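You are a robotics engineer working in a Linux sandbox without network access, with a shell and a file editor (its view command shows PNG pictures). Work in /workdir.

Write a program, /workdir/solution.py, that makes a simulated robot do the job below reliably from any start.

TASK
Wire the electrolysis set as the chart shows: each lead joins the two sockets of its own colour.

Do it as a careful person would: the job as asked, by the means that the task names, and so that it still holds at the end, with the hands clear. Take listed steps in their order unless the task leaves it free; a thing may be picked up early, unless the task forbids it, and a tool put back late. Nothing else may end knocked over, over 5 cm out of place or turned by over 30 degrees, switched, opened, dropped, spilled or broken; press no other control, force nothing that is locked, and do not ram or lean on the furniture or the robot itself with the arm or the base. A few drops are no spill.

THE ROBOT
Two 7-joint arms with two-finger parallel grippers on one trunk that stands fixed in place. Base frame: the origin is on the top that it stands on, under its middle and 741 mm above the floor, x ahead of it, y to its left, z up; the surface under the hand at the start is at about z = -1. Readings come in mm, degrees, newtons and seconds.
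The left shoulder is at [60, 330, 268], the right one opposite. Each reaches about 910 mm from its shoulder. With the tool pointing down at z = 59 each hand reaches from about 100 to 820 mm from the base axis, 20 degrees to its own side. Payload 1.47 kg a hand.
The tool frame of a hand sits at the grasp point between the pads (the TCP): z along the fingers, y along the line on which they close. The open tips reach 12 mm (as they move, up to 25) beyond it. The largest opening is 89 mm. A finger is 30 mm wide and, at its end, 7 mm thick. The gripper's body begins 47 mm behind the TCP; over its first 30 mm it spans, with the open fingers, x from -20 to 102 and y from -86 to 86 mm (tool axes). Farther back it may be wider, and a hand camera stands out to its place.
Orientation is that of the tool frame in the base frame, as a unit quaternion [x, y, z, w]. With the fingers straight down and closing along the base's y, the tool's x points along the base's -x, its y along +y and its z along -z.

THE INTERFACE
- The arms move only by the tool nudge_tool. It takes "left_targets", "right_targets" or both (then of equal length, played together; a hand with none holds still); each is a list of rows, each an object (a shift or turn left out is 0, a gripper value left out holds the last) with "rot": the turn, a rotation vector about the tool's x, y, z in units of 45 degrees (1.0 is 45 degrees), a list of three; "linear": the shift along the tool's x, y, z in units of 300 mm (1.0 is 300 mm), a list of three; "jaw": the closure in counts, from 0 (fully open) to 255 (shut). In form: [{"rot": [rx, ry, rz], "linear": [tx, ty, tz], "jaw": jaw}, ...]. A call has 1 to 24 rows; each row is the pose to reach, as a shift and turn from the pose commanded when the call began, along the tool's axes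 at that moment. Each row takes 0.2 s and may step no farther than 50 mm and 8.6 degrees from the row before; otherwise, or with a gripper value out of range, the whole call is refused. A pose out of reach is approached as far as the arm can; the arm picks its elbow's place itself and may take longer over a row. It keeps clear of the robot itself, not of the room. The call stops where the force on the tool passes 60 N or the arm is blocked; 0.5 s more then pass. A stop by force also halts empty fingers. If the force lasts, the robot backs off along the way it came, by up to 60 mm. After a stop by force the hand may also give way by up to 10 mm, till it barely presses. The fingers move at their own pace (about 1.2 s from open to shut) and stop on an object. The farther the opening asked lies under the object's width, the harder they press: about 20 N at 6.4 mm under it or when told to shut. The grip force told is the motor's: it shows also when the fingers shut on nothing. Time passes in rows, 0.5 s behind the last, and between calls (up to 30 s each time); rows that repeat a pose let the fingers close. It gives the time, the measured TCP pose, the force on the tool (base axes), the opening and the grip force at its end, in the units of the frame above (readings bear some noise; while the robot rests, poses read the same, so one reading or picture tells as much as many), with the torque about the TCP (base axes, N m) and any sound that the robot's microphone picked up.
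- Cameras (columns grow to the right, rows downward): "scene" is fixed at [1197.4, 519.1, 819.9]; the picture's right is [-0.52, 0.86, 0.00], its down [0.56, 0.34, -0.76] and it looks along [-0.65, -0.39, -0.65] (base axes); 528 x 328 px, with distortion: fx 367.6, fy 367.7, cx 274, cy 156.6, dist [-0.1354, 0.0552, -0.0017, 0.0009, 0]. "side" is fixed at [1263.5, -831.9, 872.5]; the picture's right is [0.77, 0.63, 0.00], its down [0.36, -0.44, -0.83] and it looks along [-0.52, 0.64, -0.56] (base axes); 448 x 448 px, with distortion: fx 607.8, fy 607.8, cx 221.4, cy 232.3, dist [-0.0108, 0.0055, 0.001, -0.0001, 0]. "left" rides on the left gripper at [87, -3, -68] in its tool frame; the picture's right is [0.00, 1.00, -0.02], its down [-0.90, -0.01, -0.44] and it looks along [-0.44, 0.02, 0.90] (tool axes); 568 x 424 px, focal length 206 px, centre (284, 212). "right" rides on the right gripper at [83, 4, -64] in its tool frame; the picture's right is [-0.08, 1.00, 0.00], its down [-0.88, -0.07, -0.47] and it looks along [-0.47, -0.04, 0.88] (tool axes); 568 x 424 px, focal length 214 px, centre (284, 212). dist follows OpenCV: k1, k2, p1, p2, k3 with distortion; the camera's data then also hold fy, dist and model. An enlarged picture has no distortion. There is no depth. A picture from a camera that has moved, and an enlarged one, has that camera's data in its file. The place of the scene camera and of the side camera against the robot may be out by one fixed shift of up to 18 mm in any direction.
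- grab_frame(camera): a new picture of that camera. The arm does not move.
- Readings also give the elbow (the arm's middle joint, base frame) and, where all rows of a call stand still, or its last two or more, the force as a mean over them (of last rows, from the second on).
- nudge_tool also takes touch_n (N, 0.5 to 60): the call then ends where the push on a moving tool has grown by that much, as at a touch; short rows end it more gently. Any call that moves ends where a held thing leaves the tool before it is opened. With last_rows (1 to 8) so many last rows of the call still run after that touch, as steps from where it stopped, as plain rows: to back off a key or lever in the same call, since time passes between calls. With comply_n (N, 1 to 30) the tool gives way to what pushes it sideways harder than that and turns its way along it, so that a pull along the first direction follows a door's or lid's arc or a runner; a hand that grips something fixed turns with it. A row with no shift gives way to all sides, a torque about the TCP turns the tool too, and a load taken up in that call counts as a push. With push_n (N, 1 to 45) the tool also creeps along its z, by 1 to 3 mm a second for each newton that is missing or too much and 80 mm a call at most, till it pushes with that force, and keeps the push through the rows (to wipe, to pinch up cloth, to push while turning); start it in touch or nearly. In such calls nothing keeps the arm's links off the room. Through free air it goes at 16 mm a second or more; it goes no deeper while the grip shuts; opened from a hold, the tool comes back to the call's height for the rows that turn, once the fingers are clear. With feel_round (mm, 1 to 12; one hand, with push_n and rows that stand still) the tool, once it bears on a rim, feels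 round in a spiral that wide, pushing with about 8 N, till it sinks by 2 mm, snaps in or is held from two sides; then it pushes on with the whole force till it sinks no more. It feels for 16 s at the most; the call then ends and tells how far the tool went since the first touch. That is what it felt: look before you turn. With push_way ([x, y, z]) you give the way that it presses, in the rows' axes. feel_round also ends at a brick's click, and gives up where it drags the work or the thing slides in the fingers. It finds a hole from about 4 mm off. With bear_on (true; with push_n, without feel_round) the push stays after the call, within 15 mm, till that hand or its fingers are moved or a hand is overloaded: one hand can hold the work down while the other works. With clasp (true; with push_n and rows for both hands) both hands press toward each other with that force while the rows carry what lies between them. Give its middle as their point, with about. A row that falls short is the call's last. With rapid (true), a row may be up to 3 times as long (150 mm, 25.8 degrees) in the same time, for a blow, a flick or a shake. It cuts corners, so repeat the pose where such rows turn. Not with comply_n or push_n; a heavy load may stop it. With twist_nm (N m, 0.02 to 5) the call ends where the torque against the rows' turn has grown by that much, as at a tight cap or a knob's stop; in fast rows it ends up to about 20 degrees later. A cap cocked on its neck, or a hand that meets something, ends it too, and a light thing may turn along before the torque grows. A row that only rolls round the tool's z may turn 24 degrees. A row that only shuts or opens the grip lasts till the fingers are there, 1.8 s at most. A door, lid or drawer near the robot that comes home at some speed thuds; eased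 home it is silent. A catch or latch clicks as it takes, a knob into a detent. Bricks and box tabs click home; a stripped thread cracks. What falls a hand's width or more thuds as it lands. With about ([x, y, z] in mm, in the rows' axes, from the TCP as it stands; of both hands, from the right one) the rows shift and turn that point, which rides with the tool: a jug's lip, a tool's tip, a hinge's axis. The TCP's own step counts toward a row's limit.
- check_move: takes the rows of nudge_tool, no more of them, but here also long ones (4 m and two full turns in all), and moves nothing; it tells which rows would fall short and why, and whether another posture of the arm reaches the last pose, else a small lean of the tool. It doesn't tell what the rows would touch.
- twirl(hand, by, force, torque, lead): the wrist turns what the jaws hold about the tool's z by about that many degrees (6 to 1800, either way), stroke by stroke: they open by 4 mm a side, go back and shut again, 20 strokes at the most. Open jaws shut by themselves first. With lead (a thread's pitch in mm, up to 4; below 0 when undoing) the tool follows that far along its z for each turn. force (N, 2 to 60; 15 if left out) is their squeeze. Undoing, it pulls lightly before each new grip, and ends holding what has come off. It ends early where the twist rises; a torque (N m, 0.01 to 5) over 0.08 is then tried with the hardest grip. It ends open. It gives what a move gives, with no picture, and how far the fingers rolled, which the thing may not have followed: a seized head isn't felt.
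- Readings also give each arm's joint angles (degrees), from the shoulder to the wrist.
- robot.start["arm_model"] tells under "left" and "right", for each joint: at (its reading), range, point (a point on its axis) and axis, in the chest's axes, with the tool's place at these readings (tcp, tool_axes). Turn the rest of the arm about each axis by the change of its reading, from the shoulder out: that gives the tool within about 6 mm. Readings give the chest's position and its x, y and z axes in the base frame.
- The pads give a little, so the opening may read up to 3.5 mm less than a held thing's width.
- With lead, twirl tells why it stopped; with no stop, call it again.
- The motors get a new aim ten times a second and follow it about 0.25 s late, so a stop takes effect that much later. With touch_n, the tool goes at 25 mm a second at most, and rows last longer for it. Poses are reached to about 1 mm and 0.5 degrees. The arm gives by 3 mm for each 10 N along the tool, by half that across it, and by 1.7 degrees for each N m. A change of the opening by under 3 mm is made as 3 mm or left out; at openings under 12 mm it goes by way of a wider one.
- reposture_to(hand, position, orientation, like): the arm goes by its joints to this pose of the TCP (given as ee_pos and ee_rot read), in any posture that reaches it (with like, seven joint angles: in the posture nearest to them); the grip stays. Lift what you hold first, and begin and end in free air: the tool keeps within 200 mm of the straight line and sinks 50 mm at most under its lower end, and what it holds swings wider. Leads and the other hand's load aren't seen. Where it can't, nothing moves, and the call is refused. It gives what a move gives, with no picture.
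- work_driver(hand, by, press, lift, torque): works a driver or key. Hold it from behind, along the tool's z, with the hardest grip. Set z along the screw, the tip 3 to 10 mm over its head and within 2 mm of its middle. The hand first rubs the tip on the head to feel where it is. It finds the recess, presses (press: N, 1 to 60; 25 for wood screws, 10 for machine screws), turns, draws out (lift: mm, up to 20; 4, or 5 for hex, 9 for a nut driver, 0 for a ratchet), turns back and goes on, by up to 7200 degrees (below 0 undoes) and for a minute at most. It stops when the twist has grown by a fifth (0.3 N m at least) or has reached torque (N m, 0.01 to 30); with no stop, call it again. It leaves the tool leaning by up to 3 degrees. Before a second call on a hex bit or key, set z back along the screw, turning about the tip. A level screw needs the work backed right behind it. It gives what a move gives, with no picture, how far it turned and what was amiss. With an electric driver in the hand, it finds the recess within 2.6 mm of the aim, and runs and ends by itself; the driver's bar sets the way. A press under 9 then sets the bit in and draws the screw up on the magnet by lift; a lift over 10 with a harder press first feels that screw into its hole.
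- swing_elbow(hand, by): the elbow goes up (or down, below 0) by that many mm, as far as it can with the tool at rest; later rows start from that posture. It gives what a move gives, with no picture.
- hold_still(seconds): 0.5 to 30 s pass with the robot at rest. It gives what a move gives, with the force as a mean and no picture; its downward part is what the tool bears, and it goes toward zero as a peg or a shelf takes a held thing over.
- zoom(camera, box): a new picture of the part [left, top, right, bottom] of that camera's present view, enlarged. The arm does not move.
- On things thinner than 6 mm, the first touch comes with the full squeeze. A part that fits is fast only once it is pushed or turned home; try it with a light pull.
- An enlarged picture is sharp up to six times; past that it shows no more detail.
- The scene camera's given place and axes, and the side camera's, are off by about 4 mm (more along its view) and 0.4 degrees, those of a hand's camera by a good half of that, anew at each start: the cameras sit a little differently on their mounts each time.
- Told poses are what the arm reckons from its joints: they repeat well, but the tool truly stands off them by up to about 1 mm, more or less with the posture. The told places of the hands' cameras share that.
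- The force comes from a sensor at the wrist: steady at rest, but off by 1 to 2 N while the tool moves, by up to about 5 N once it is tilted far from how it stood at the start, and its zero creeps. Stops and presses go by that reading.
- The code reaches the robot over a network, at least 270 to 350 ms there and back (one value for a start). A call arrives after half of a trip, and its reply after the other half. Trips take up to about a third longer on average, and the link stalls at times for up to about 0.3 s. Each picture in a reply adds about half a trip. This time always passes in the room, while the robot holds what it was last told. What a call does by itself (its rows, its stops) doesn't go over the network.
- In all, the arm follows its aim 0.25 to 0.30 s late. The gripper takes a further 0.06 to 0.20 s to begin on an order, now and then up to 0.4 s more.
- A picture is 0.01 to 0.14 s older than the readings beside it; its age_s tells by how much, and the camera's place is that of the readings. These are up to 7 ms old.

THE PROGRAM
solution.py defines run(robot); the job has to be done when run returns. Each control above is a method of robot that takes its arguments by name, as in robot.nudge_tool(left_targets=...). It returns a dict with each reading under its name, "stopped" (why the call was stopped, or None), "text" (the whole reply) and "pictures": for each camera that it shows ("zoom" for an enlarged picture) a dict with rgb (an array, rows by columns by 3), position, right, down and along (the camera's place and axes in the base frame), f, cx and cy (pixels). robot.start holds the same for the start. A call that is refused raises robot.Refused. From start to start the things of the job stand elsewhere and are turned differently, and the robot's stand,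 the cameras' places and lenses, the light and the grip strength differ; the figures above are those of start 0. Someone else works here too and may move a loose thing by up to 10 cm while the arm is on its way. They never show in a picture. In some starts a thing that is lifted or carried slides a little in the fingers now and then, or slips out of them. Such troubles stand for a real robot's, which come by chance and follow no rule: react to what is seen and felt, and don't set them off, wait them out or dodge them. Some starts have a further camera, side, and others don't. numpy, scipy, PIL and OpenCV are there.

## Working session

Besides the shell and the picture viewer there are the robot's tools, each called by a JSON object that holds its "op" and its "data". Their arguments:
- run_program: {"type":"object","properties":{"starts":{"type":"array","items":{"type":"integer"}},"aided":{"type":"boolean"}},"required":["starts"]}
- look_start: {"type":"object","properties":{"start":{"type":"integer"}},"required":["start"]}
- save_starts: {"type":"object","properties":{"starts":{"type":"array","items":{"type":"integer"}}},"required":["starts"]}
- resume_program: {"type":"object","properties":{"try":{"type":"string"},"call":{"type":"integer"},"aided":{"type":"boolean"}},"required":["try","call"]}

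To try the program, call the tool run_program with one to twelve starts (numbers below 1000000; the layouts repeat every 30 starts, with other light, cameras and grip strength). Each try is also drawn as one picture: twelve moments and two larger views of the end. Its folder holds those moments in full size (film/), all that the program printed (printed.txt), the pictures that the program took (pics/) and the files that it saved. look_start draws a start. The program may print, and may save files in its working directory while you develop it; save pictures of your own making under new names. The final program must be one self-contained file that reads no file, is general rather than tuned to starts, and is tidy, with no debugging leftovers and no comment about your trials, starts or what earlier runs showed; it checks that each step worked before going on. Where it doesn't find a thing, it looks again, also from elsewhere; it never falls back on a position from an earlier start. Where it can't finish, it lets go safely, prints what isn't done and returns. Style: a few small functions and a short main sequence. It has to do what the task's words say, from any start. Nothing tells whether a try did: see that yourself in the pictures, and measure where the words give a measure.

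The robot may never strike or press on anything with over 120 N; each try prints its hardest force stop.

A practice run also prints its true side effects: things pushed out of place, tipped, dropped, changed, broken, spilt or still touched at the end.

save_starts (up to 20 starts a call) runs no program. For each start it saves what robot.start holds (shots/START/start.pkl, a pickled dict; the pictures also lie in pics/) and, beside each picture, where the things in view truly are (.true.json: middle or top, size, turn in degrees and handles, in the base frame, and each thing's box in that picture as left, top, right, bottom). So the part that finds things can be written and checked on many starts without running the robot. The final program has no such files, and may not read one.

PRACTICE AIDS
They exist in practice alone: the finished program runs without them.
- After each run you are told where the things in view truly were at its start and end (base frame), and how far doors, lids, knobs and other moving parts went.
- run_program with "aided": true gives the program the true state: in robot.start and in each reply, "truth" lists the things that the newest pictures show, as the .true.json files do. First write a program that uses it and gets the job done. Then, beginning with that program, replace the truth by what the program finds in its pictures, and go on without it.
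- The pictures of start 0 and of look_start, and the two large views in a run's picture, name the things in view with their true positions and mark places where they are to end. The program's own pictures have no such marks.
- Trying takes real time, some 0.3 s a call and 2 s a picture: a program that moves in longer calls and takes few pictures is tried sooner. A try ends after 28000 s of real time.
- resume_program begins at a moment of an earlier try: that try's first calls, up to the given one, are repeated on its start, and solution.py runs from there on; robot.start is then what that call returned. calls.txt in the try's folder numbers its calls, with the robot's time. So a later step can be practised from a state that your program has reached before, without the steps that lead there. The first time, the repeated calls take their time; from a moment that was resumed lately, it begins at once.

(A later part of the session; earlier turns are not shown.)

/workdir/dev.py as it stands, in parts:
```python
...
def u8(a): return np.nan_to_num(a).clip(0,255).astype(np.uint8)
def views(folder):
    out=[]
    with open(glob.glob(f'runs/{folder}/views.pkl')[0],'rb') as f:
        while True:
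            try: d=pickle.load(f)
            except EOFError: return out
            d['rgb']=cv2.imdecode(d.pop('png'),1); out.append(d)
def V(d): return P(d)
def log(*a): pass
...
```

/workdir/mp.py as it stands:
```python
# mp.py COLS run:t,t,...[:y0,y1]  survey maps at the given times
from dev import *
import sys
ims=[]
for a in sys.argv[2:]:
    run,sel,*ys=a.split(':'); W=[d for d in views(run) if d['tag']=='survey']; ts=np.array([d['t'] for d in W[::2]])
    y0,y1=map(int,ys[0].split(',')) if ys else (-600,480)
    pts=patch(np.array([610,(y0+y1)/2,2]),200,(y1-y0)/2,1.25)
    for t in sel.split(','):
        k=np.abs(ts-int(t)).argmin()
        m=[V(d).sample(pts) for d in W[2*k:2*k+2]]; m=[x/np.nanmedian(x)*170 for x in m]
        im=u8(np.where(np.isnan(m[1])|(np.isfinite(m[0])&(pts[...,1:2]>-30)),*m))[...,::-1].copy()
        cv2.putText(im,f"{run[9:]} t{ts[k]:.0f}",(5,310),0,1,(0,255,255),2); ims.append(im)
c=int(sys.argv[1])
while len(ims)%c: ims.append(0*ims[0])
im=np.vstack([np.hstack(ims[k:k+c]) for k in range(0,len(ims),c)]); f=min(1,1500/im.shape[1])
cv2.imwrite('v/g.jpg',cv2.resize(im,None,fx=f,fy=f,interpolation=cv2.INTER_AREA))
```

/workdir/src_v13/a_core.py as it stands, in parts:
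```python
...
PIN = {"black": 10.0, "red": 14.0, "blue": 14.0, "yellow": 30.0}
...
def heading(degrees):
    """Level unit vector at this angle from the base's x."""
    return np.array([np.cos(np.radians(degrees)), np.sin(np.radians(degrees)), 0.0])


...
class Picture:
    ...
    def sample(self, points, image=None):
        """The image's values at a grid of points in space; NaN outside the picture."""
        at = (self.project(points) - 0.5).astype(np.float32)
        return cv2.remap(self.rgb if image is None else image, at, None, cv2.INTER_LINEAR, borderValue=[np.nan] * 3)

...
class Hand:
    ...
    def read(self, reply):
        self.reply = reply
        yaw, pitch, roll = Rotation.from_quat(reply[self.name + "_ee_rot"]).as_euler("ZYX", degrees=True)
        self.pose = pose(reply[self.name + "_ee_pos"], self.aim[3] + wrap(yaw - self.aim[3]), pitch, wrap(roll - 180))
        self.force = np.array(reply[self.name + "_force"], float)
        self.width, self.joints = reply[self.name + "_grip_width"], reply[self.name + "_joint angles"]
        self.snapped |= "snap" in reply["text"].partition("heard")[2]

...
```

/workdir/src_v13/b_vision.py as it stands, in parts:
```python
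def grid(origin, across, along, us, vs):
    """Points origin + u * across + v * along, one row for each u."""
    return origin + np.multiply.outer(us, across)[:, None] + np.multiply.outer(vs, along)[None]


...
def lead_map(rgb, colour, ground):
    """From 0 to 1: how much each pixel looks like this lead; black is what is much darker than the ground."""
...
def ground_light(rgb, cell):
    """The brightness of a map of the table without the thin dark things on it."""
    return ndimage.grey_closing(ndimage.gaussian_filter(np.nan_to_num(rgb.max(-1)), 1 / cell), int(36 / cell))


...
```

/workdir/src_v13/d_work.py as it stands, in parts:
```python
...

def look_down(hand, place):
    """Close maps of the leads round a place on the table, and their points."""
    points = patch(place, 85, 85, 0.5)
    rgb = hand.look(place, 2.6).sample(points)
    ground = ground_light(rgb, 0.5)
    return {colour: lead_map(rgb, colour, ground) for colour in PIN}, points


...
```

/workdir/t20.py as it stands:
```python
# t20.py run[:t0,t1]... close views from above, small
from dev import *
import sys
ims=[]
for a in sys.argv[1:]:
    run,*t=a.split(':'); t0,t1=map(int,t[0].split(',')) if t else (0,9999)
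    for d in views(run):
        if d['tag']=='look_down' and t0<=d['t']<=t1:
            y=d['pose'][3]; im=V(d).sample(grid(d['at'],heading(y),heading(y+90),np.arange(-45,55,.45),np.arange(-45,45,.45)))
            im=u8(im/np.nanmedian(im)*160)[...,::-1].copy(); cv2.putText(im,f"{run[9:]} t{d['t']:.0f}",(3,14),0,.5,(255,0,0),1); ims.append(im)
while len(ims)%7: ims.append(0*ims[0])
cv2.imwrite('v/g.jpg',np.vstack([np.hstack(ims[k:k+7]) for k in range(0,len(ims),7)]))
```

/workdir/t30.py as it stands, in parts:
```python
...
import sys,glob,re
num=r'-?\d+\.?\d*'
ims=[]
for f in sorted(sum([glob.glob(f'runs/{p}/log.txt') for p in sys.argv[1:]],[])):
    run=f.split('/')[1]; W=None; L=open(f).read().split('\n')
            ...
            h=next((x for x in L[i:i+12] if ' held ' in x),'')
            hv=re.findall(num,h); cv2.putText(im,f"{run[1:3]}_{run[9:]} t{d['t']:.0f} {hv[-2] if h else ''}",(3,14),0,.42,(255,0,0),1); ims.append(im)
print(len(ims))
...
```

{"op": "run_program", "data": {"starts": [166,169,170,172,173,175,176,179,182,183,186,195]}}

```text
start 166: the program ran to its end; ended at 855 s after 399 calls; force stops 0; side effects: none; picture: runs/046_start166/film.png
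truly, at the start (base frame, mm): red lead middle [588.0, 257.0, -3.0]; red plug middle [602.0, 154.0, -1.0], turned -177.0 degrees; red plug middle [562.0, 153.0, -1.0], turned -18.0 degrees; yellow lead middle [620.0, -296.0, -5.0]; yellow plug middle [661.0, -413.0, -1.0], turned -152.0 degrees; yellow plug middle [616.0, -399.0, -1.0], turned -159.0 degrees; blue lead middle [600.0, -333.0, 0.0]; blue plug middle [563.0, -435.0, -1.0], turned -178.0 degrees; blue plug middle [526.0, -397.0, -1.0], turned 137.0 degrees; black lead middle [569.0, 347.0, -5.0]; black plug middle [594.0, 241.0, -1.0], turned -7.0 degrees; black plug middle [513.0, 251.0, -1.0], turned 171.0 degrees; hand electrode middle [427.0, 155.0, 39.0], turned 86.0 degrees; electrolysis unit middle [416.0, -1.0, 44.0], turned 86.0 degrees; wiring chart middle [209.0, -11.0, 120.0], turned 95.0 degrees; needle dock middle [434.0, 257.0, 62.0], turned 86.0 degrees
truly, at the end (base frame, mm): red lead middle [564.0, 129.0, 13.0]; red plug middle [474.0, 19.0, 35.0], turned 89.0 degrees; red plug middle [492.0, 252.0, 35.0], turned -97.0 degrees; yellow lead middle [547.0, -149.0, 17.0]; yellow plug middle [447.0, -262.0, 35.0], turned 88.0 degrees; yellow plug middle [464.0, -27.0, 35.0], turned 87.0 degrees; blue lead middle [573.0, 122.0, 27.0]; blue plug middle [478.0, 65.0, 35.0], turned 84.0 degrees; blue plug middle [484.0, 153.0, 35.0], turned -94.0 degrees; black lead middle [555.0, -128.0, 13.0]; black plug middle [470.0, -74.0, 34.0], turned -112.0 degrees; black plug middle [465.0, -161.0, 34.0], turned -115.0 degrees; needle dock middle [434.0, 257.0, 62.0], turned 86.0 degrees; hand electrode middle [425.0, 156.0, 39.0], turned 86.0 degrees; foot switch middle [395.0, -258.0,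 34.0], turned 86.0 degrees; battery block middle [403.0, -157.0, 33.0], turned 86.0 degrees
truly, parts that move: teal mailer right front ear turns from 90 (shut) to 0 (open) degrees: -0 at the start, -0 to -0 on the way, -0 at the end
All four leads are plugged in.

start 169: the program ran to its end; ended at 875 s after 428 calls; force stops 0; side effects: none; picture: runs/046_start169/film.png
truly, at the start (base frame, mm): red lead middle [635.0, 180.0, -5.0]; red plug middle [622.0, 67.0, -2.0], turned 172.0 degrees; red plug middle [558.0, 107.0, -2.0], turned -46.0 degrees; yellow lead middle [658.0, -319.0, -6.0]; yellow plug middle [656.0, -436.0, -2.0], turned 164.0 degrees; yellow plug middle [598.0, -415.0, -2.0], turned -69.0 degrees; blue lead middle [561.0, -336.0, -5.0]; blue plug middle [537.0, -439.0, -2.0], turned 157.0 degrees; blue plug middle [500.0, -423.0, -2.0], turned -25.0 degrees; black lead middle [641.0, 211.0, -4.0]; black plug middle [544.0, 148.0, -2.0], turned -42.0 degrees; black plug middle [554.0, 194.0, -2.0], turned -61.0 degrees; hand electrode middle [377.0, 136.0, 37.0], turned 92.0 degrees; electrolysis unit middle [383.0, -26.0, 42.0], turned 92.0 degrees; battery block middle [390.0, -188.0, 31.0], turned 92.0 degrees; wiring chart middle [190.0, -20.0, 118.0], turned 90.0 degrees
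truly, at the end (base frame, mm): red lead middle [510.0, 126.0, 12.0]; red plug middle [436.0, 0.0, 33.0], turned 98.0 degrees; red plug middle [428.0, 243.0, 33.0], turned -90.0 degrees; yellow lead middle [526.0, -162.0, 19.0]; yellow plug middle [443.0, -292.0, 33.0], turned 92.0 degrees; yellow plug middle [431.0, -47.0, 33.0], turned -88.0 degrees; blue lead middle [530.0, 106.0, 24.0]; blue plug middle [434.0, 45.0, 33.0], turned -85.0 degrees; blue plug middle [431.0, 139.0, 33.0], turned -88.0 degrees; black lead middle [544.0, -135.0, 10.0]; black plug middle [449.0, -186.0, 33.0], turned 109.0 degrees; black plug middle [443.0, -92.0, 33.0], turned -100.0 degrees; foot switch middle [393.0, -293.0, 32.0], turned 92.0 degrees; needle dock middle [369.0, 241.0, 60.0], turned 93.0 degrees; battery block middle [388.0, -189.0, 31.0], turned 92.0 degrees; hand electrode middle [373.0, 136.0, 37.0], turned 93.0 degrees
All four leads are plugged in.

start 170: the program ran to its end; ended at 843 s after 401 calls; force stops 0; side effects: none; picture: runs/046_start170/film.png
truly, at the start (base frame, mm): red lead middle [612.0, 150.0, -5.0]; red plug middle [672.0, 64.0, -3.0], turned -152.0 degrees; red plug middle [636.0, 46.0, -3.0], turned 22.0 degrees; yellow lead middle [564.0, -410.0, -5.0]; yellow plug middle [540.0, -514.0, -3.0], turned -35.0 degrees; yellow plug middle [487.0, -507.0, -3.0], turned -34.0 degrees; blue lead middle [633.0, -359.0, -6.0]; blue plug middle [621.0, -474.0, -3.0], turned 155.0 degrees; blue plug middle [557.0, -431.0, -3.0], turned -26.0 degrees; black lead middle [569.0, 148.0, -6.0]; black plug middle [546.0, 91.0, -3.0], turned -4.0 degrees; black plug middle [553.0, 21.0, -3.0], turned -23.0 degrees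; battery block middle [442.0, -248.0, 31.0], turned 93.0 degrees; foot switch middle [448.0, -351.0, 32.0], turned 93.0 degrees; electrolysis unit middle [433.0, -89.0, 42.0], turned 93.0 degrees; electrolysis board middle [439.0, -88.0, -6.0], turned 93.0 degrees
truly, at the end (base frame, mm): red lead middle [560.0, 59.0, 10.0]; red plug middle [487.0, -63.0, 32.0], turned 96.0 degrees; red plug middle [476.0, 177.0, 32.0], turned -96.0 degrees; yellow lead middle [580.0, -221.0, 15.0]; yellow plug middle [498.0, -348.0, 32.0], turned -91.0 degrees; yellow plug middle [481.0, -110.0, 32.0], turned -88.0 degrees; blue lead middle [582.0, 43.0, 22.0]; blue plug middle [485.0, -18.0, 32.0], turned -87.0 degrees; blue plug middle [481.0, 74.0, 32.0], turned -87.0 degrees; black lead middle [594.0, -198.0, 10.0]; black plug middle [501.0, -245.0, 32.0], turned 95.0 degrees; black plug middle [493.0, -156.0, 32.0], turned -101.0 degrees; battery block middle [440.0, -248.0, 31.0], turned 93.0 degrees; foot switch middle [447.0, -351.0, 32.0], turned 93.0 degrees; needle dock middle [417.0, 174.0, 59.0], turned 93.0 degrees; hand electrode middle [423.0, 71.0, 37.0], turned 94.0 degrees
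All four leads are plugged in.

start 172: the program ran to its end; ended at 847 s after 404 calls; force stops 0; side effects: none; picture: runs/046_start172/film.png
truly, at the start (base frame, mm): red lead middle [591.0, 375.0, -4.0]; red plug middle [656.0, 281.0, -1.0], turned -163.0 degrees; red plug middle [551.0, 261.0, -1.0], turned -3.0 degrees; yellow lead middle [689.0, -224.0, -5.0]; yellow plug middle [683.0, -351.0, -1.0], turned -25.0 degrees; yellow plug middle [630.0, -311.0, -1.0], turned -31.0 degrees; blue lead middle [562.0, -207.0, -4.0]; blue plug middle [557.0, -311.0, -1.0], turned 169.0 degrees; blue plug middle [539.0, -308.0, -1.0], turned -7.0 degrees; black lead middle [646.0, 247.0, -4.0]; black plug middle [643.0, 134.0, -1.0], turned -27.0 degrees; black plug middle [548.0, 183.0, -1.0], turned -52.0 degrees; needle dock middle [392.0, 302.0, 63.0], turned 93.0 degrees; hand electrode middle [397.0, 193.0, 40.0], turned 93.0 degrees; battery block middle [412.0, -142.0, 34.0], turned 93.0 degrees; electrolysis unit middle [404.0, 25.0, 45.0], turned 93.0 degrees
truly, at the end (base frame, mm): red lead middle [531.0, 183.0, 14.0]; red plug middle [460.0, 53.0, 35.0], turned 96.0 degrees; red plug middle [450.0, 305.0, 35.0], turned -91.0 degrees; yellow lead middle [548.0, -115.0, 21.0]; yellow plug middle [467.0, -248.0, 35.0], turned 95.0 degrees; yellow plug middle [455.0, 5.0, 35.0], turned -90.0 degrees; blue lead middle [553.0, 164.0, 25.0]; blue plug middle [458.0, 100.0, 35.0], turned 90.0 degrees; blue plug middle [455.0, 197.0, 35.0], turned -88.0 degrees; black lead middle [569.0, -84.0, 13.0]; black plug middle [472.0, -139.0, 35.0], turned 100.0 degrees; black plug middle [467.0, -42.0, 35.0], turned -92.0 degrees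; foot switch middle [415.0, -250.0, 34.0], turned 93.0 degrees; hand electrode middle [394.0, 194.0, 40.0], turned 93.0 degrees; needle dock middle [390.0, 302.0, 63.0], turned 93.0 degrees; battery block middle [409.0, -142.0, 34.0], turned 93.0 degrees
All four leads are plugged in.

start 173: the program ran to its end; ended at 834 s after 401 calls; force stops 0; side effects: none; picture: runs/046_start173/film.png
truly, at the start (base frame, mm): red lead middle [565.0, 265.0, 2.0]; red plug middle [537.0, 160.0, 3.0], turned 154.0 degrees; red plug middle [502.0, 180.0, 3.0], turned -30.0 degrees; yellow lead middle [590.0, -227.0, 0.0]; yellow plug middle [643.0, -339.0, 3.0], turned -73.0 degrees; yellow plug middle [583.0, -337.0, 3.0], turned -159.0 degrees; blue lead middle [531.0, -209.0, 0.0]; blue plug middle [536.0, -312.0, 3.0], turned -178.0 degrees; blue plug middle [504.0, -314.0, 3.0], turned -10.0 degrees; black lead middle [645.0, 302.0, -1.0]; black plug middle [625.0, 187.0, 3.0], turned 176.0 degrees; black plug middle [593.0, 227.0, 3.0], turned 169.0 degrees; hand electrode middle [378.0, 226.0, 44.0], turned 87.0 degrees; needle dock middle [383.0, 330.0, 68.0], turned 87.0 degrees; foot switch middle [358.0, -195.0, 39.0], turned 87.0 degrees; electrolysis unit middle [370.0, 67.0, 49.0], turned 87.0 degrees
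truly, at the end (base frame, mm): red lead middle [517.0, 207.0, 19.0]; red plug middle [432.0, 88.0, 40.0], turned 91.0 degrees; red plug middle [442.0, 328.0, 40.0], turned -96.0 degrees; yellow lead middle [507.0, -82.0, 24.0]; yellow plug middle [409.0, -199.0, 40.0], turned 88.0 degrees; yellow plug middle [420.0, 40.0, 40.0], turned -94.0 degrees; blue lead middle [534.0, 185.0, 29.0]; blue plug middle [433.0, 136.0, 40.0], turned 86.0 degrees; blue plug middle [437.0, 224.0, 40.0], turned -93.0 degrees; black lead middle [525.0, -59.0, 16.0]; black plug middle [425.0, -95.0, 40.0], turned 94.0 degrees; black plug middle [428.0, -8.0, 39.0], turned 93.0 degrees; hand electrode middle [376.0, 226.0, 44.0], turned 88.0 degrees; needle dock middle [381.0, 330.0, 68.0], turned 88.0 degrees; foot switch middle [357.0, -196.0, 39.0], turned 87.0 degrees; electrolysis unit middle [369.0, 67.0, 49.0], turned 87.0 degrees
All four leads are plugged in.

start 175: the program ran to its end; ended at 1614 s after 770 calls; force stops 0; side effects: none; picture: runs/046_start175/film.png
truly, at the start (base frame, mm): red lead middle [482.0, 264.0, -4.0]; red plug middle [561.0, 193.0, -1.0], turned -136.0 degrees; red plug middle [530.0, 167.0, -1.0], turned 39.0 degrees; yellow lead middle [601.0, -238.0, -2.0]; yellow plug middle [661.0, -343.0, -1.0], turned -102.0 degrees; yellow plug middle [666.0, -306.0, -1.0], turned 99.0 degrees; blue lead middle [558.0, -232.0, -4.0]; blue plug middle [584.0, -315.0, -1.0], turned 158.0 degrees; blue plug middle [542.0, -350.0, -1.0], turned -14.0 degrees; black lead middle [486.0, 338.0, -4.0]; black plug middle [513.0, 237.0, -1.0], turned 11.0 degrees; black plug middle [473.0, 233.0, 3.0], turned -96.0 degrees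; electrolysis unit middle [366.0, 70.0, 44.0], turned 95.0 degrees; foot switch middle [392.0, -200.0, 34.0], turned 95.0 degrees; hand electrode middle [351.0, 234.0, 39.0], turned 95.0 degrees; battery block middle [382.0, -94.0, 33.0], turned 95.0 degrees
truly, at the end (base frame, mm): red lead middle [487.0, 233.0, 13.0]; red plug middle [420.0, 104.0, 35.0], turned 102.0 degrees; red plug middle [397.0, 346.0, 35.0], turned -88.0 degrees; yellow lead middle [517.0, -60.0, 26.0]; yellow plug middle [417.0, 56.0, 35.0], turned 87.0 degrees; yellow plug middle [444.0, -195.0, 35.0], turned 96.0 degrees; blue lead middle [529.0, 135.0, 10.0]; blue plug middle [586.0, 182.0, 3.0], turned -57.0 degrees; blue plug middle [413.0, 149.0, 35.0], turned -84.0 degrees; black lead middle [544.0, -72.0, 14.0]; black plug middle [470.0, -123.0, 34.0], turned 148.0 degrees; black plug middle [434.0, 11.0, 35.0], turned -93.0 degrees; foot switch middle [393.0, -200.0, 34.0], turned 95.0 degrees; hand electrode middle [351.0, 234.0, 39.0], turned 95.0 degrees; battery block middle [410.0, -109.0, 33.0], turned 76.0 degrees; electrolysis unit middle [363.0, 73.0, 44.0], turned 97.0 degrees
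truly, parts that move: teal mailer left front ear turns from 90 (shut) to 0 (open) degrees: -0 at the start, -0 to -0 on the way, -0 at the end; teal mailer front wall turns from 90 (shut) to 0 (open) degrees: 0 at the start, 0 to 0 on the way, 0 at the end
Setback: the blue plug sat badly in the fingers
Setback: the blue plug sat badly in the fingers
Setback: the blue plug sat badly in the fingers
Setback: the blue plug sat badly in the fingers
Setback: the blue plug sat badly in the fingers
Setback: the blue plug sat badly in the fingers
Setback: the blue plug sat badly in the fingers
Setback: the yellow plug sat badly in the fingers
Setback: a lead caught on something or slipped out of the fingers
Setback: the blue plug sat badly in the fingers
Setback: the blue plug sat badly in the fingers
Setback: the blue plug sat badly in the fingers
Not plugged home at both ends: blue

start 176: the program ran to its end; ended at 1053 s after 518 calls; force stops 0; side effects: none; picture: runs/046_start176/film.png
truly, at the start (base frame, mm): red lead middle [545.0, 254.0, -1.0]; red plug middle [602.0, 167.0, 2.0], turned -154.0 degrees; red plug middle [566.0, 147.0, 2.0], turned 24.0 degrees; yellow lead middle [664.0, -237.0, -1.0]; yellow plug middle [676.0, -345.0, 2.0], turned -16.0 degrees; yellow plug middle [581.0, -340.0, 2.0], turned -34.0 degrees; blue lead middle [473.0, -263.0, 0.0]; blue plug middle [529.0, -354.0, 3.0], turned 35.0 degrees; blue plug middle [490.0, -370.0, 2.0], turned 12.0 degrees; black lead middle [552.0, 305.0, 0.0]; black plug middle [606.0, 216.0, 2.0], turned -174.0 degrees; black plug middle [502.0, 192.0, 2.0], turned 164.0 degrees; battery block middle [407.0, -150.0, 39.0], turned 94.0 degrees; foot switch middle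 [415.0, -257.0, 40.0], turned 95.0 degrees; hand electrode middle [381.0, 184.0, 43.0], turned 95.0 degrees; wiring chart middle [198.0, 63.0, 128.0], turned 93.0 degrees
truly, at the end (base frame, mm): red lead middle [495.0, 167.0, 17.0]; red plug middle [426.0, 34.0, 37.0], turned 96.0 degrees; red plug middle [420.0, 293.0, 37.0], turned -93.0 degrees; yellow lead middle [522.0, -126.0, 23.0]; yellow plug middle [444.0, -257.0, 37.0], turned -91.0 degrees; yellow plug middle [420.0, -13.0, 38.0], turned -88.0 degrees; blue lead middle [512.0, 153.0, 18.0]; blue plug middle [423.0, 80.0, 38.0], turned -87.0 degrees; blue plug middle [426.0, 185.0, 37.0], turned -87.0 degrees; black lead middle [537.0, -97.0, 15.0]; black plug middle [444.0, -152.0, 37.0], turned 104.0 degrees; black plug middle [433.0, -58.0, 37.0], turned 99.0 degrees; foot switch middle [393.0, -260.0, 37.0], turned 94.0 degrees; hand electrode middle [368.0, 182.0, 42.0], turned 93.0 degrees; needle dock middle [361.0, 290.0, 64.0], turned 94.0 degrees; battery block middle [383.0, -154.0, 36.0], turned 92.0 degrees
truly, parts that move: teal mailer left inner wall turns from 90 (shut) to 0 (open) degrees: 0 at the start, 0 to 0 on the way, 0 at the end
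All four leads are plugged in.

start 179: the program ran to its end; ended at 869 s after 398 calls; force stops 0; side effects: none; picture: runs/046_start179/film.png
truly, at the start (base frame, mm): red lead middle [762.0, 267.0, -24.0]; red plug middle [683.0, 186.0, 2.0], turned 135.0 degrees; red plug middle [672.0, 244.0, 2.0], turned 127.0 degrees; yellow lead middle [661.0, -247.0, -3.0]; yellow plug middle [641.0, -346.0, 1.0], turned 140.0 degrees; yellow plug middle [564.0, -338.0, 1.0], turned 145.0 degrees; blue lead middle [515.0, -186.0, -2.0]; blue plug middle [561.0, -275.0, 1.0], turned -169.0 degrees; blue plug middle [520.0, -300.0, 1.0], turned 14.0 degrees; black lead middle [566.0, 391.0, -3.0]; black plug middle [585.0, 288.0, 1.0], turned -118.0 degrees; black plug middle [545.0, 288.0, 1.0], turned -57.0 degrees; battery block middle [379.0, -55.0, 36.0], turned 86.0 degrees; foot switch middle [371.0, -155.0, 36.0], turned 86.0 degrees; hand electrode middle [402.0, 255.0, 41.0], turned 86.0 degrees; needle dock middle [409.0, 355.0, 64.0], turned 86.0 degrees
truly, at the end (base frame, mm): red lead middle [540.0, 229.0, 15.0]; red plug middle [450.0, 120.0, 37.0], turned 87.0 degrees; red plug middle [466.0, 350.0, 37.0], turned -97.0 degrees; yellow lead middle [522.0, -48.0, 21.0]; yellow plug middle [420.0, -161.0, 37.0], turned 85.0 degrees; yellow plug middle [438.0, 73.0, 37.0], turned 92.0 degrees; blue lead middle [557.0, 206.0, 27.0]; blue plug middle [454.0, 166.0, 37.0], turned -94.0 degrees; blue plug middle [461.0, 251.0, 37.0], turned -95.0 degrees; black lead middle [540.0, -27.0, 14.0]; black plug middle [437.0, -63.0, 37.0], turned 100.0 degrees; black plug middle [446.0, 25.0, 37.0], turned -114.0 degrees; hand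 electrode middle [401.0, 255.0, 41.0], turned 86.0 degrees; needle dock middle [407.0, 355.0, 64.0], turned 85.0 degrees; electrolysis unit middle [388.0, 100.0, 46.0], turned 86.0 degrees; foot switch middle [369.0, -157.0, 36.0], turned 85.0 degrees
All four leads are plugged in.

start 182: the program ran to its end; ended at 1091 s after 511 calls; force stops 0; side effects: none; picture: runs/046_start182/film.png
truly, at the start (base frame, mm): red lead middle [601.0, 330.0, 1.0]; red plug middle [653.0, 218.0, 2.0], turned 15.0 degrees; red plug middle [628.0, 252.0, 2.0], turned 34.0 degrees; yellow lead middle [695.0, -116.0, -2.0]; yellow plug middle [717.0, -204.0, 2.0], turned 176.0 degrees; yellow plug middle [693.0, -246.0, 2.0], turned -77.0 degrees; blue lead middle [569.0, -152.0, 2.0]; blue plug middle [647.0, -237.0, 1.0], turned -153.0 degrees; blue plug middle [566.0, -258.0, 2.0], turned 50.0 degrees; black lead middle [558.0, 412.0, -2.0]; black plug middle [610.0, 322.0, 2.0], turned -1.0 degrees; black plug middle [518.0, 299.0, 2.0], turned -14.0 degrees; hand electrode middle [418.0, 265.0, 42.0], turned 97.0 degrees; wiring chart middle [247.0, 122.0, 121.0], turned 91.0 degrees; needle dock middle [405.0, 370.0, 65.0], turned 97.0 degrees; battery block middle [460.0, -61.0, 36.0], turned 97.0 degrees
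truly, at the end (base frame, mm): red lead middle [552.0, 269.0, 17.0]; red plug middle [485.0, 137.0, 38.0], turned 103.0 degrees; red plug middle [460.0, 378.0, 38.0], turned -85.0 degrees; yellow lead middle [586.0, -26.0, 16.0]; yellow plug middle [522.0, -161.0, 38.0], turned 102.0 degrees; yellow plug middle [485.0, 89.0, 38.0], turned -81.0 degrees; blue lead middle [566.0, 232.0, 18.0]; blue plug middle [477.0, 183.0, 38.0], turned 77.0 degrees; blue plug middle [474.0, 271.0, 38.0], turned 94.0 degrees; black lead middle [605.0, 19.0, 24.0]; black plug middle [517.0, -55.0, 38.0], turned 104.0 degrees; black plug middle [503.0, 44.0, 37.0], turned -91.0 degrees; hand electrode middle [415.0, 264.0, 42.0], turned 96.0 degrees; foot switch middle [470.0, -167.0, 37.0], turned 97.0 degrees; electrolysis unit middle [430.0, 104.0, 47.0], turned 100.0 degrees; needle dock middle [400.0, 371.0, 65.0], turned 97.0 degrees
Setback: the red plug could not be gripped
Setback: the red plug sat badly in the fingers
Setback: the yellow plug sat badly in the fingers
All four leads are plugged in.

start 183: the program ran to its end; ended at 914 s after 424 calls; force stops 0; side effects: none; picture: runs/046_start183/film.png
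truly, at the start (base frame, mm): red lead middle [656.0, 296.0, 0.0]; red plug middle [662.0, 192.0, 2.0], turned 13.0 degrees; red plug middle [688.0, 205.0, 2.0], turned 15.0 degrees; yellow lead middle [692.0, -271.0, -2.0]; yellow plug middle [694.0, -399.0, 2.0], turned -51.0 degrees; yellow plug middle [637.0, -360.0, 2.0], turned -34.0 degrees; blue lead middle [557.0, -253.0, -1.0]; blue plug middle [526.0, -354.0, 2.0], turned 154.0 degrees; blue plug middle [490.0, -335.0, 2.0], turned -29.0 degrees; black lead middle [577.0, 265.0, -2.0]; black plug middle [624.0, 171.0, 2.0], turned -137.0 degrees; black plug middle [576.0, 160.0, 2.0], turned -5.0 degrees; foot switch middle [419.0, -234.0, 36.0], turned 92.0 degrees; battery block middle [416.0, -129.0, 35.0], turned 92.0 degrees; wiring chart middle [219.0, -91.0, 121.0], turned 85.0 degrees; electrolysis unit middle [411.0, 33.0, 46.0], turned 92.0 degrees
truly, at the end (base frame, mm): red lead middle [538.0, 182.0, 16.0]; red plug middle [461.0, 58.0, 37.0], turned 94.0 degrees; red plug middle [461.0, 302.0, 37.0], turned -91.0 degrees; yellow lead middle [548.0, -106.0, 22.0]; yellow plug middle [464.0, -234.0, 37.0], turned 94.0 degrees; yellow plug middle [455.0, 11.0, 37.0], turned -92.0 degrees; blue lead middle [549.0, 147.0, 19.0]; blue plug middle [459.0, 103.0, 37.0], turned -86.0 degrees; blue plug middle [462.0, 197.0, 37.0], turned -86.0 degrees; black lead middle [567.0, -77.0, 14.0]; black plug middle [472.0, -130.0, 36.0], turned 103.0 degrees; black plug middle [466.0, -34.0, 36.0], turned -104.0 degrees; foot switch middle [413.0, -235.0, 36.0], turned 92.0 degrees; hand electrode middle [404.0, 196.0, 41.0], turned 92.0 degrees; needle dock middle [402.0, 301.0, 63.0], turned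 92.0 degrees; battery block middle [412.0, -131.0, 35.0], turned 91.0 degrees
All four leads are plugged in.

start 186: the program ran to its end; ended at 990 s after 477 calls; force stops 0; side effects: none; picture: runs/046_start186/film.png
truly, at the start (base frame, mm): red lead middle [612.0, 140.0, 0.0]; red plug middle [657.0, 44.0, 3.0], turned -161.0 degrees; red plug middle [618.0, 32.0, 3.0], turned 16.0 degrees; yellow lead middle [613.0, -383.0, 0.0]; yellow plug middle [630.0, -476.0, 3.0], turned 176.0 degrees; yellow plug middle [608.0, -509.0, 3.0], turned -3.0 degrees; blue lead middle [516.0, -354.0, 1.0]; blue plug middle [529.0, -462.0, 3.0], turned -179.0 degrees; blue plug middle [507.0, -452.0, 3.0], turned 7.0 degrees; black lead middle [601.0, 222.0, 0.0]; black plug middle [627.0, 120.0, 3.0], turned -2.0 degrees; black plug middle [564.0, 117.0, 3.0], turned -12.0 degrees; battery block middle [380.0, -276.0, 38.0], turned 82.0 degrees; foot switch middle [365.0, -383.0, 39.0], turned 82.0 degrees; electrolysis unit middle [404.0, -110.0, 49.0], turned 82.0 degrees; electrolysis board middle [410.0, -111.0, 1.0], turned 82.0 degrees
truly, at the end (base frame, mm): red lead middle [552.0, 16.0, 18.0]; red plug middle [458.0, -97.0, 39.0], turned 85.0 degrees; red plug middle [499.0, 153.0, 40.0], turned -101.0 degrees; yellow lead middle [517.0, -277.0, 25.0]; yellow plug middle [414.0, -389.0, 40.0], turned 89.0 degrees; yellow plug middle [442.0, -143.0, 40.0], turned -109.0 degrees; blue lead middle [575.0, -8.0, 29.0]; blue plug middle [466.0, -51.0, 40.0], turned -99.0 degrees; blue plug middle [484.0, 48.0, 39.0], turned -99.0 degrees; black lead middle [538.0, -251.0, 17.0]; black plug middle [435.0, -283.0, 39.0], turned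 91.0 degrees; black plug middle [444.0, -191.0, 39.0], turned -109.0 degrees; needle dock middle [439.0, 162.0, 67.0], turned 82.0 degrees; battery block middle [374.0, -275.0, 38.0], turned 82.0 degrees; foot switch middle [362.0, -382.0, 39.0], turned 82.0 degrees; hand electrode middle [425.0, 56.0, 44.0], turned 82.0 degrees
truly, parts that move: teal mailer right front ear turns from 90 (shut) to 0 (open) degrees: -0 at the start, -0 to -0 on the way, -0 at the end; teal mailer front wall turns from 90 (shut) to 0 (open) degrees: 0 at the start, 0 to 0 on the way, 0 at the end
Setback: the black plug sat badly in the fingers
All four leads are plugged in.

start 195: the program ran to its end; ended at 861 s after 418 calls; force stops 0; side effects: none; picture: runs/046_start195/film.png
truly, at the start (base frame, mm): red lead middle [641.0, 236.0, -4.0]; red plug middle [637.0, 138.0, -1.0], turned 157.0 degrees; red plug middle [562.0, 143.0, 0.0], turned -35.0 degrees; yellow lead middle [692.0, -318.0, -13.0]; yellow plug middle [662.0, -438.0, 1.0], turned 160.0 degrees; yellow plug middle [619.0, -397.0, -1.0], turned 152.0 degrees; blue lead middle [551.0, -313.0, -3.0]; blue plug middle [576.0, -416.0, -1.0], turned 179.0 degrees; blue plug middle [505.0, -418.0, 0.0], turned -15.0 degrees; black lead middle [542.0, 263.0, -4.0]; black plug middle [536.0, 146.0, 0.0], turned -169.0 degrees; black plug middle [521.0, 181.0, 0.0], turned 1.0 degrees; battery block middle [403.0, -203.0, 34.0], turned 94.0 degrees; hand electrode middle [381.0, 122.0, 40.0], turned 94.0 degrees; needle dock middle [373.0, 228.0, 63.0], turned 94.0 degrees; electrolysis unit middle [392.0, -41.0, 45.0], turned 94.0 degrees
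truly, at the end (base frame, mm): red lead middle [518.0, 116.0, 14.0]; red plug middle [448.0, -13.0, 36.0], turned 97.0 degrees; red plug middle [431.0, 231.0, 36.0], turned -91.0 degrees; yellow lead middle [542.0, -174.0, 22.0]; yellow plug middle [461.0, -305.0, 36.0], turned 93.0 degrees; yellow plug middle [444.0, -60.0, 36.0], turned 94.0 degrees; blue lead middle [539.0, 97.0, 25.0]; blue plug middle [445.0, 34.0, 36.0], turned -83.0 degrees; blue plug middle [439.0, 127.0, 36.0], turned -87.0 degrees; black lead middle [559.0, -144.0, 13.0]; black plug middle [465.0, -199.0, 35.0], turned 105.0 degrees; black plug middle [457.0, -106.0, 36.0], turned -94.0 degrees; foot switch middle [409.0, -309.0, 35.0], turned 94.0 degrees; battery block middle [402.0, -204.0, 34.0], turned 94.0 degrees; needle dock middle [372.0, 228.0, 63.0], turned 94.0 degrees; hand electrode middle [379.0, 123.0, 40.0], turned 94.0 degrees
Setback: the black plug could not be gripped
All four leads are plugged in.
```

```bash
cd /workdir; python3 sm.py -a '046_start175' | cut -c1-200; python3 sm.py '046_start182' | cut -c1-200; python3 sm.py -a '046_*' | grep -A1 "blu r5.*relay" | grep -o "held.*" | cut -c1-70;  grep held runs/046_start175/log.txt | cut -c1-70 | tail -14; grep 'survey right' runs/046_start175/log.txt | awk '{printf "%s,",$1}'
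```

```text
== 046_start175 22 steps
60 bla l2 (472,232) [land 0 4] gap0 w13 [deeper [553. 281.]] gap0 w14 held(-20,24,-6) P(9mm,10N,S) e(-0.4,0.6)
169 bla r1 (528,-171) [land 0 4] gap0 w13 [deeper [ 532. -102.]] gap0 w13 held(-20,20,0) P(10mm,12N,S) e(0.9,0.1)
253 red l7 (525,211) [land 0 12 land -24 0 shift -1] gap0 w14 held(-18,20,-6) P(14mm,11N,S) e(-0.6,0.6)
354 red l4 (542,154) gap0 w13 held(-22,20,-1) P(14mm,10N,S) e(-1.5,0.4)
431 blu r5 (585,-312) relay gap0 w13
491 blu l5 (535,144) gap0 w13 held(-20,24,-15) [T: the blue plug sat badly in the fingers]
566 blu l5 (545,185) gap0 w13 held(-19,21,-18) [T: the blue plug sat badly in the fingers]
639 blu l5 (526,381) gap0 w13 held(-21,20,0) P(15mm,19N,S) e(-2.5,0.8)
740 blu l6 (552,4) [land 0 4] gap0 w13 [deeper [606. 45.]] gap0 w13 held(-20,21,-16) [T: the blue plug sat badly in the fingers]
813 blu l6 (558,244) gap0 w13 held(-19,21,-22) [T: the blue plug sat badly in the fingers]
870 blu l6 (534,294) gap0 w13 held(-20,21,-22) [T: the blue plug sat badly in the fingers]
929 DRAW blu l (608,179) gap0 w2
960 blu l6 (618,134) gap0 w14 held(-18,21,-22) [T: the blue plug sat badly in the fingers]
1026 blu l6 (561,248) gap0 w13 held(-19,21,-22) [T: the blue plug sat badly in the fingers]
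1082 yel r3 (675,-324) [land 0 12 land 56 4 land -24 0 shift -2] gap0 w13 held(-16,20,1 s1.7) [T: the yellow plug sat badly in the fingers]
1176 yel l3 (545,72) gap0 w14 held(-20,20,-6) P(30mm,10N,S) e(-0.3,0.2)
1280 yel r0 (550,-50) gap0 w13 [>> right [ 547. -114. 106. 34. 5. 0.] touch] [>> right [ 554. -125. 78. 28. 2. 0.] touch] [T: a lead caught on something or slipped out of the fingers]
1323 yel r0 (546,-95) gap0 w13 held(-22,20,-1) P(31mm,19N,S) e(-0.2,-0.1) [plugged 1.0 1.0 1.0 1.0 1.0 1.0 0.1 1.0]
1409 blu l6 (535,299) gap0 w13 held(-20,21,-22) [T: the blue plug sat badly in the fingers]
1466 blu l6 (615,249) gap0 w14 held(-18,21,-24) [T: the blue plug sat badly in the fingers]
1525 blu l6 (558,250) gap0 w13 held(-19,22,-22) [T: the blue plug sat badly in the fingers]
1580 DRAW blu l (568,275) gap0 w2 [plugged 1.0 1.0 1.0 1.0 1.0 1.0 0.0 1.0]
== 046_start182 12 steps
243 red l4 (654,222) [land 0 14 land -24 0 shift 0] gap0 w17 [T: the red plug could not be gripped]
289 red l7 (630,254) [land 0 5] gap0 w14 [deeper [579. 270.]] gap0 w13 held(-30,20,-1) [T: the red plug sat badly in the fingers]
920 yel l3 (632,-44) gap0 w14 held(-24,20,-1 s2.3) [T: the yellow plug sat badly in the fingers]
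983 yel l3 (615,55) [land 0 4] gap0 w14 [deeper [641. -30.]] gap0 w14 held(-23,20,-4) P(33mm,23N,S) e(-1.2,0.2)
held(-21,23,-5) P(15mm,7N,S) e(0.2,0.2)
held(-21,20,2) P(14mm,16N,S) e(-1.3,-0.0)
held(-22,21,1) P(16mm,10N,S) e(-0.7,0.8)
held(-22,18,5) P(15mm,14N,S) e(-0.4,0.3)
held(-20,20,1) P(16mm,8N,S) e(0.2,0.3)
held(-20,24,-15) [T: the blue plug sat badly in the fingers]
held(-20,18,4) P(12mm,18N,S) e(-2.6,1.3)
held(-22,18,6) P(17mm,8N,S) e(-0.0,0.7)
held(-22,20,2) P(16mm,18N,S) e(-0.6,0.6)
held(-20,20,3) P(15mm,20N,S) e(-1.1,0.2)
held(-22,19,3) P(15mm,18N,S) e(-2.0,0.2)
held(-22,20,2) P(16mm,6N,S) e(-0.1,-0.2)
  544 held 0.0 3.63 [-20.5   0.   24. ] -15
  619 held 0.0 3.45 [-19.2   0.   21. ] -18
  694 held 0.21 3.81 [-20.8   0.   20.5] 0
  792 held 0.0 3.7 [-19.5   0.   20.8] -16
  848 held 0.0 3.44 [-19.2   0.   21.2] -22
  905 held 0.0 3.48 [-19.5   0.   21. ] -22
 1003 held 0.0 3.25 [-18.2   0.   21.2] -22
 1060 held 0.0 3.35 [-19.2   0.   21. ] -22
 1151 held 0.0 1.66 [-16.2   0.   20. ] 1
 1230 held 0.0 3.56 [-20.    0.   20.5] -6
 1358 held 0.0 3.76 [-21.5   0.   20. ] -1
 1442 held 0.0 3.53 [-19.8   0.   21.2] -22
 1503 held 0.0 3.15 [-18.2   0.   21.2] -24
 1558 held 0.0 3.32 [-18.8   0.   21.5] -22
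13,60,169,253,354,431,491,566,639,740,813,870,929,960,1026,1082,1176,1280,1323,1406,1409,1466,1525,1580,1612,
```

```bash
cd /workdir && python3 mp.py 4 046_start175:431,491,566,639,740,813,929,1082,1176,1280,1323,1409:-400,420
```

```text
(no output)
```

View /workdir/v/g.jpg

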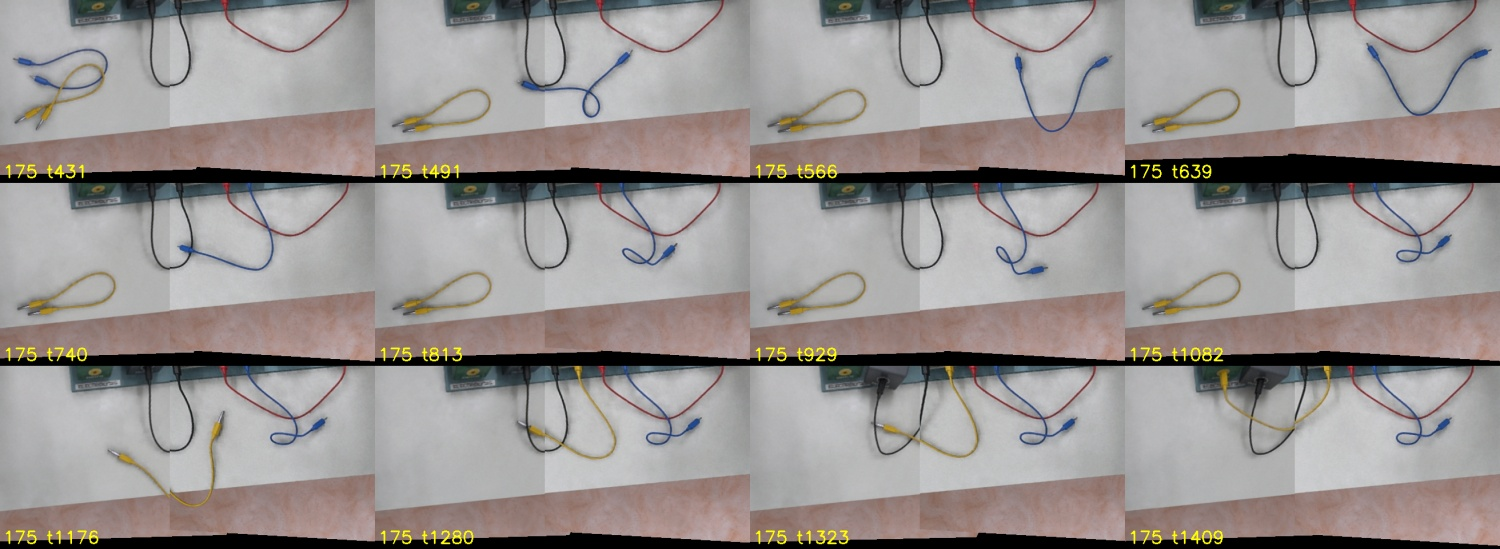

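```bash
cd /workdir && cat > t31.py <<'E'
from dev import *
import sys,glob,re
num=r'-?\d+\.?\d*'
ims=[];tot=0
for f in sorted(sum([glob.glob(f'runs/{p}/log.txt') for p in sys.argv[1:]],[])):
    run=f.split('/')[1]; W=None; L=open(f).read().split('\n'); first=False
    for i,l in enumerate(L):
        w=l.split()
        if len(w)<2: continue
        v=[float(x) for x in re.findall(num,l)[1:]]
        if w[1]=='PLAN': col=w[2]; first=True
        if w[1]=='view' and w[3]=='look_down': n=int(v[0])
        if w[1]=='fine' and first:
            first=False; tot+=1
            W=W or views(run); d=W[n]; y=v[4]+180
            at=np.array(v[1:4])+10.5*heading(y)
            P=grid(at,heading(y),heading(y+90),np.arange(-70,40,.6),np.arange(-42,42,.6)); im=V(d).sample(P)
            al,sd=(P-at)@heading(y),(P-at)@heading(y+90); g=ground_light(im,.6)
            m=np.max([lead_map(im,c,g)*((c!=col)|(abs(sd)>10.5)) for c in PIN],0)>.7
            zone=m&(al<-25)&(al>-27-PIN[col])&(abs(sd)<16)
            if min((zone&(sd>5)).sum(),(zone&(sd<-5)).sum())<12: continue
            im=u8(im/np.nanmedian(im)*160)[...,::-1].copy()
            rest=' '.join(itertools.takewhile(lambda x:'survey' not in x,L[i:]))
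            cv2.putText(im,f"{run[1:3]}_{run[9:]} t{d['t']:.0f}",(3,12),0,.4,(255,0,0),1)
            cv2.putText(im,'cov '*('covered' in rest)+'caught '*('caught' in rest)+'bad'*('badly' in rest),(3,178),0,.5,(0,0,255),2); ims.append(im)
print(len(ims),tot)
while len(ims)%11: ims.append(0*ims[0])
cv2.imwrite('v/g.jpg',np.vstack([np.hstack(ims[k:k+11]) for k in range(0,len(ims),11)]))
E
python3 t31.py '032_*' '034_*' '037_*' '038_*' '042_*' '043_*' '046_*'; grep -c "NOTE covered\|lead caught" runs/0{32,34,37,38,42,43,46}_*/log.txt | grep -v ":0"
```

```text
47 866
runs/032_start63/log.txt:6
runs/032_start85/log.txt:1
runs/034_start67/log.txt:5
runs/034_start77/log.txt:1
runs/034_start86/log.txt:2
runs/037_start101/log.txt:21
runs/037_start108/log.txt:1
runs/037_start90/log.txt:1
runs/037_start91/log.txt:1
runs/037_start98/log.txt:6
runs/038_start121/log.txt:3
runs/043_start145/log.txt:1
runs/043_start167/log.txt:1
runs/046_start175/log.txt:1
```

View /workdir/v/g.jpg

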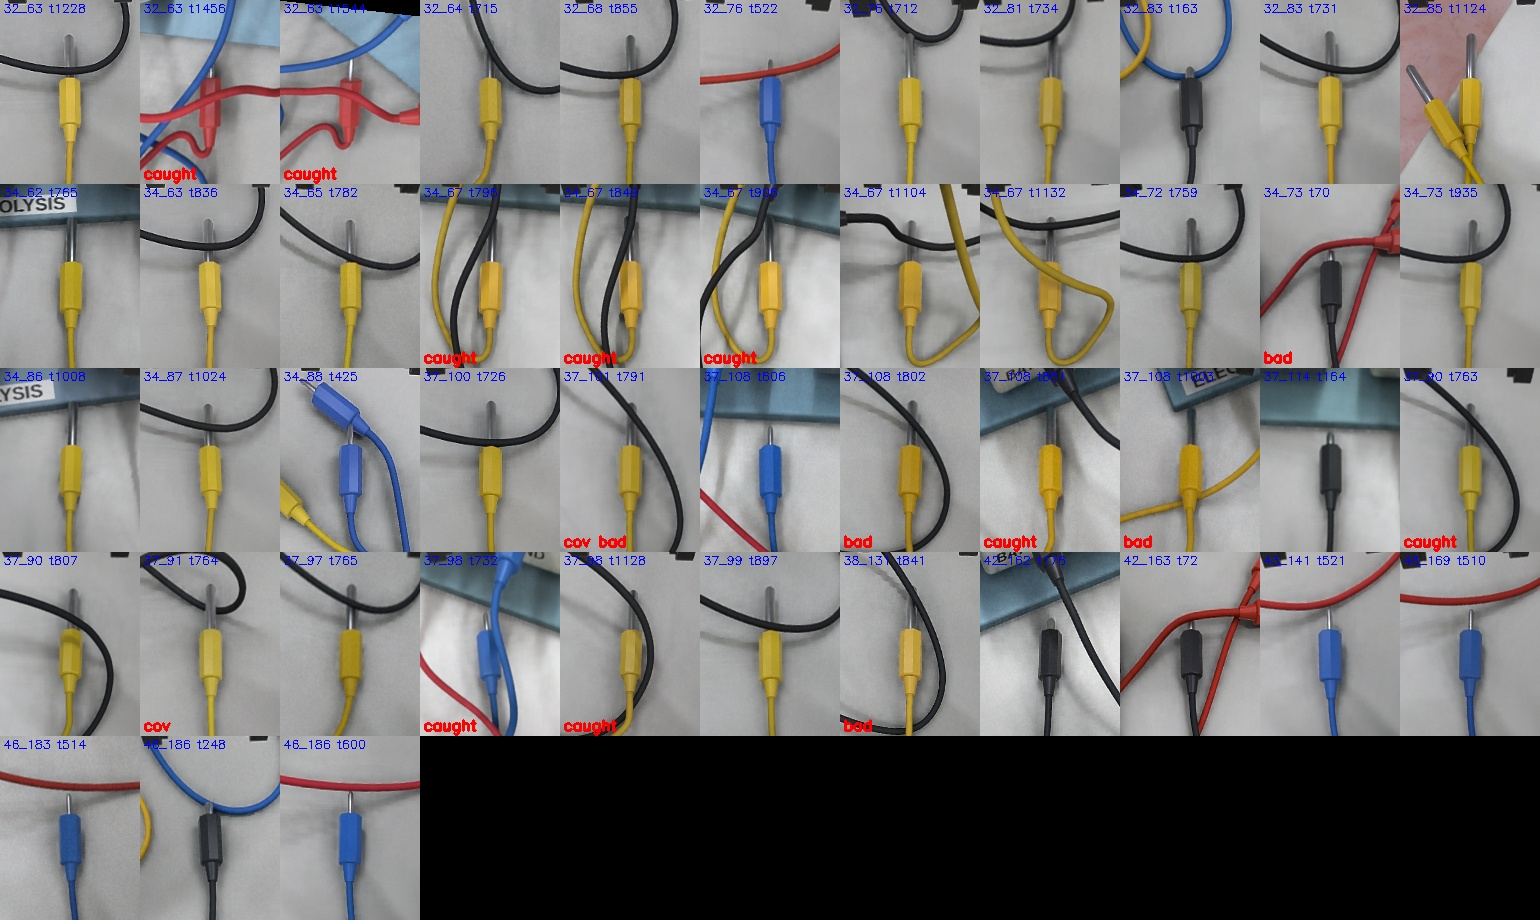

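```bash
cd /workdir && python3 t20.py 046_start175:1270,1400 043_start145:1370,1450 038_start121:640,680; awk '$2>1290 && $2<1323 && $1==-1' runs/046_start175/joints.txt | cut -d' ' -f2-8,19-22
```

```text
1291.2 550.3 -50.0 116.8 60.1 0.1 0.1 0.0 0.1 0.4 22.0
1293.7 555.4 -44.5 38.4 64.0 -0.2 -0.1 0.4 0.0 1.2 22.0
1296.5 553.9 -44.7 17.6 64.0 -0.2 -0.1 0.1 0.2 1.1 22.0
1297.5 553.7 -44.5 18.7 64.0 0.4 0.1 0.2 0.0 0.4 22.0
1299.4 553.8 -44.5 18.6 64.0 0.4 0.1 -0.3 0.1 0.6 13.3
1306.8 546.6 -113.6 105.7 34.5 5.4 0.2 -0.8 1.5 -0.6 13.3
1307.9 548.8 -98.7 86.7 41.7 4.1 0.1 0.2 -0.3 -0.2 13.3
1310.5 553.7 -124.8 77.6 27.7 2.4 0.2 -1.1 1.8 -0.1 13.3
1311.9 550.3 -102.3 85.4 38.8 4.0 -0.2 0.4 0.1 0.3 13.3
1315.3 549.6 -102.0 21.2 39.2 -0.2 -0.4 -0.2 0.1 0.6 13.3
1317.5 549.2 -101.2 20.9 39.2 -0.2 -0.3 -1.9 1.7 1.0 89.3
1319.0 548.9 -102.6 50.3 39.0 -0.2 -0.3 -1.5 1.0 0.5 88.7
1320.6 549.4 -102.1 189.8 39.2 -0.2 -0.3 0.1 -0.1 0.4 88.7
1322.6 534.1 -219.9 311.0 -0.4 -8.3 -0.2 -0.1 -0.1 0.8 88.7
```

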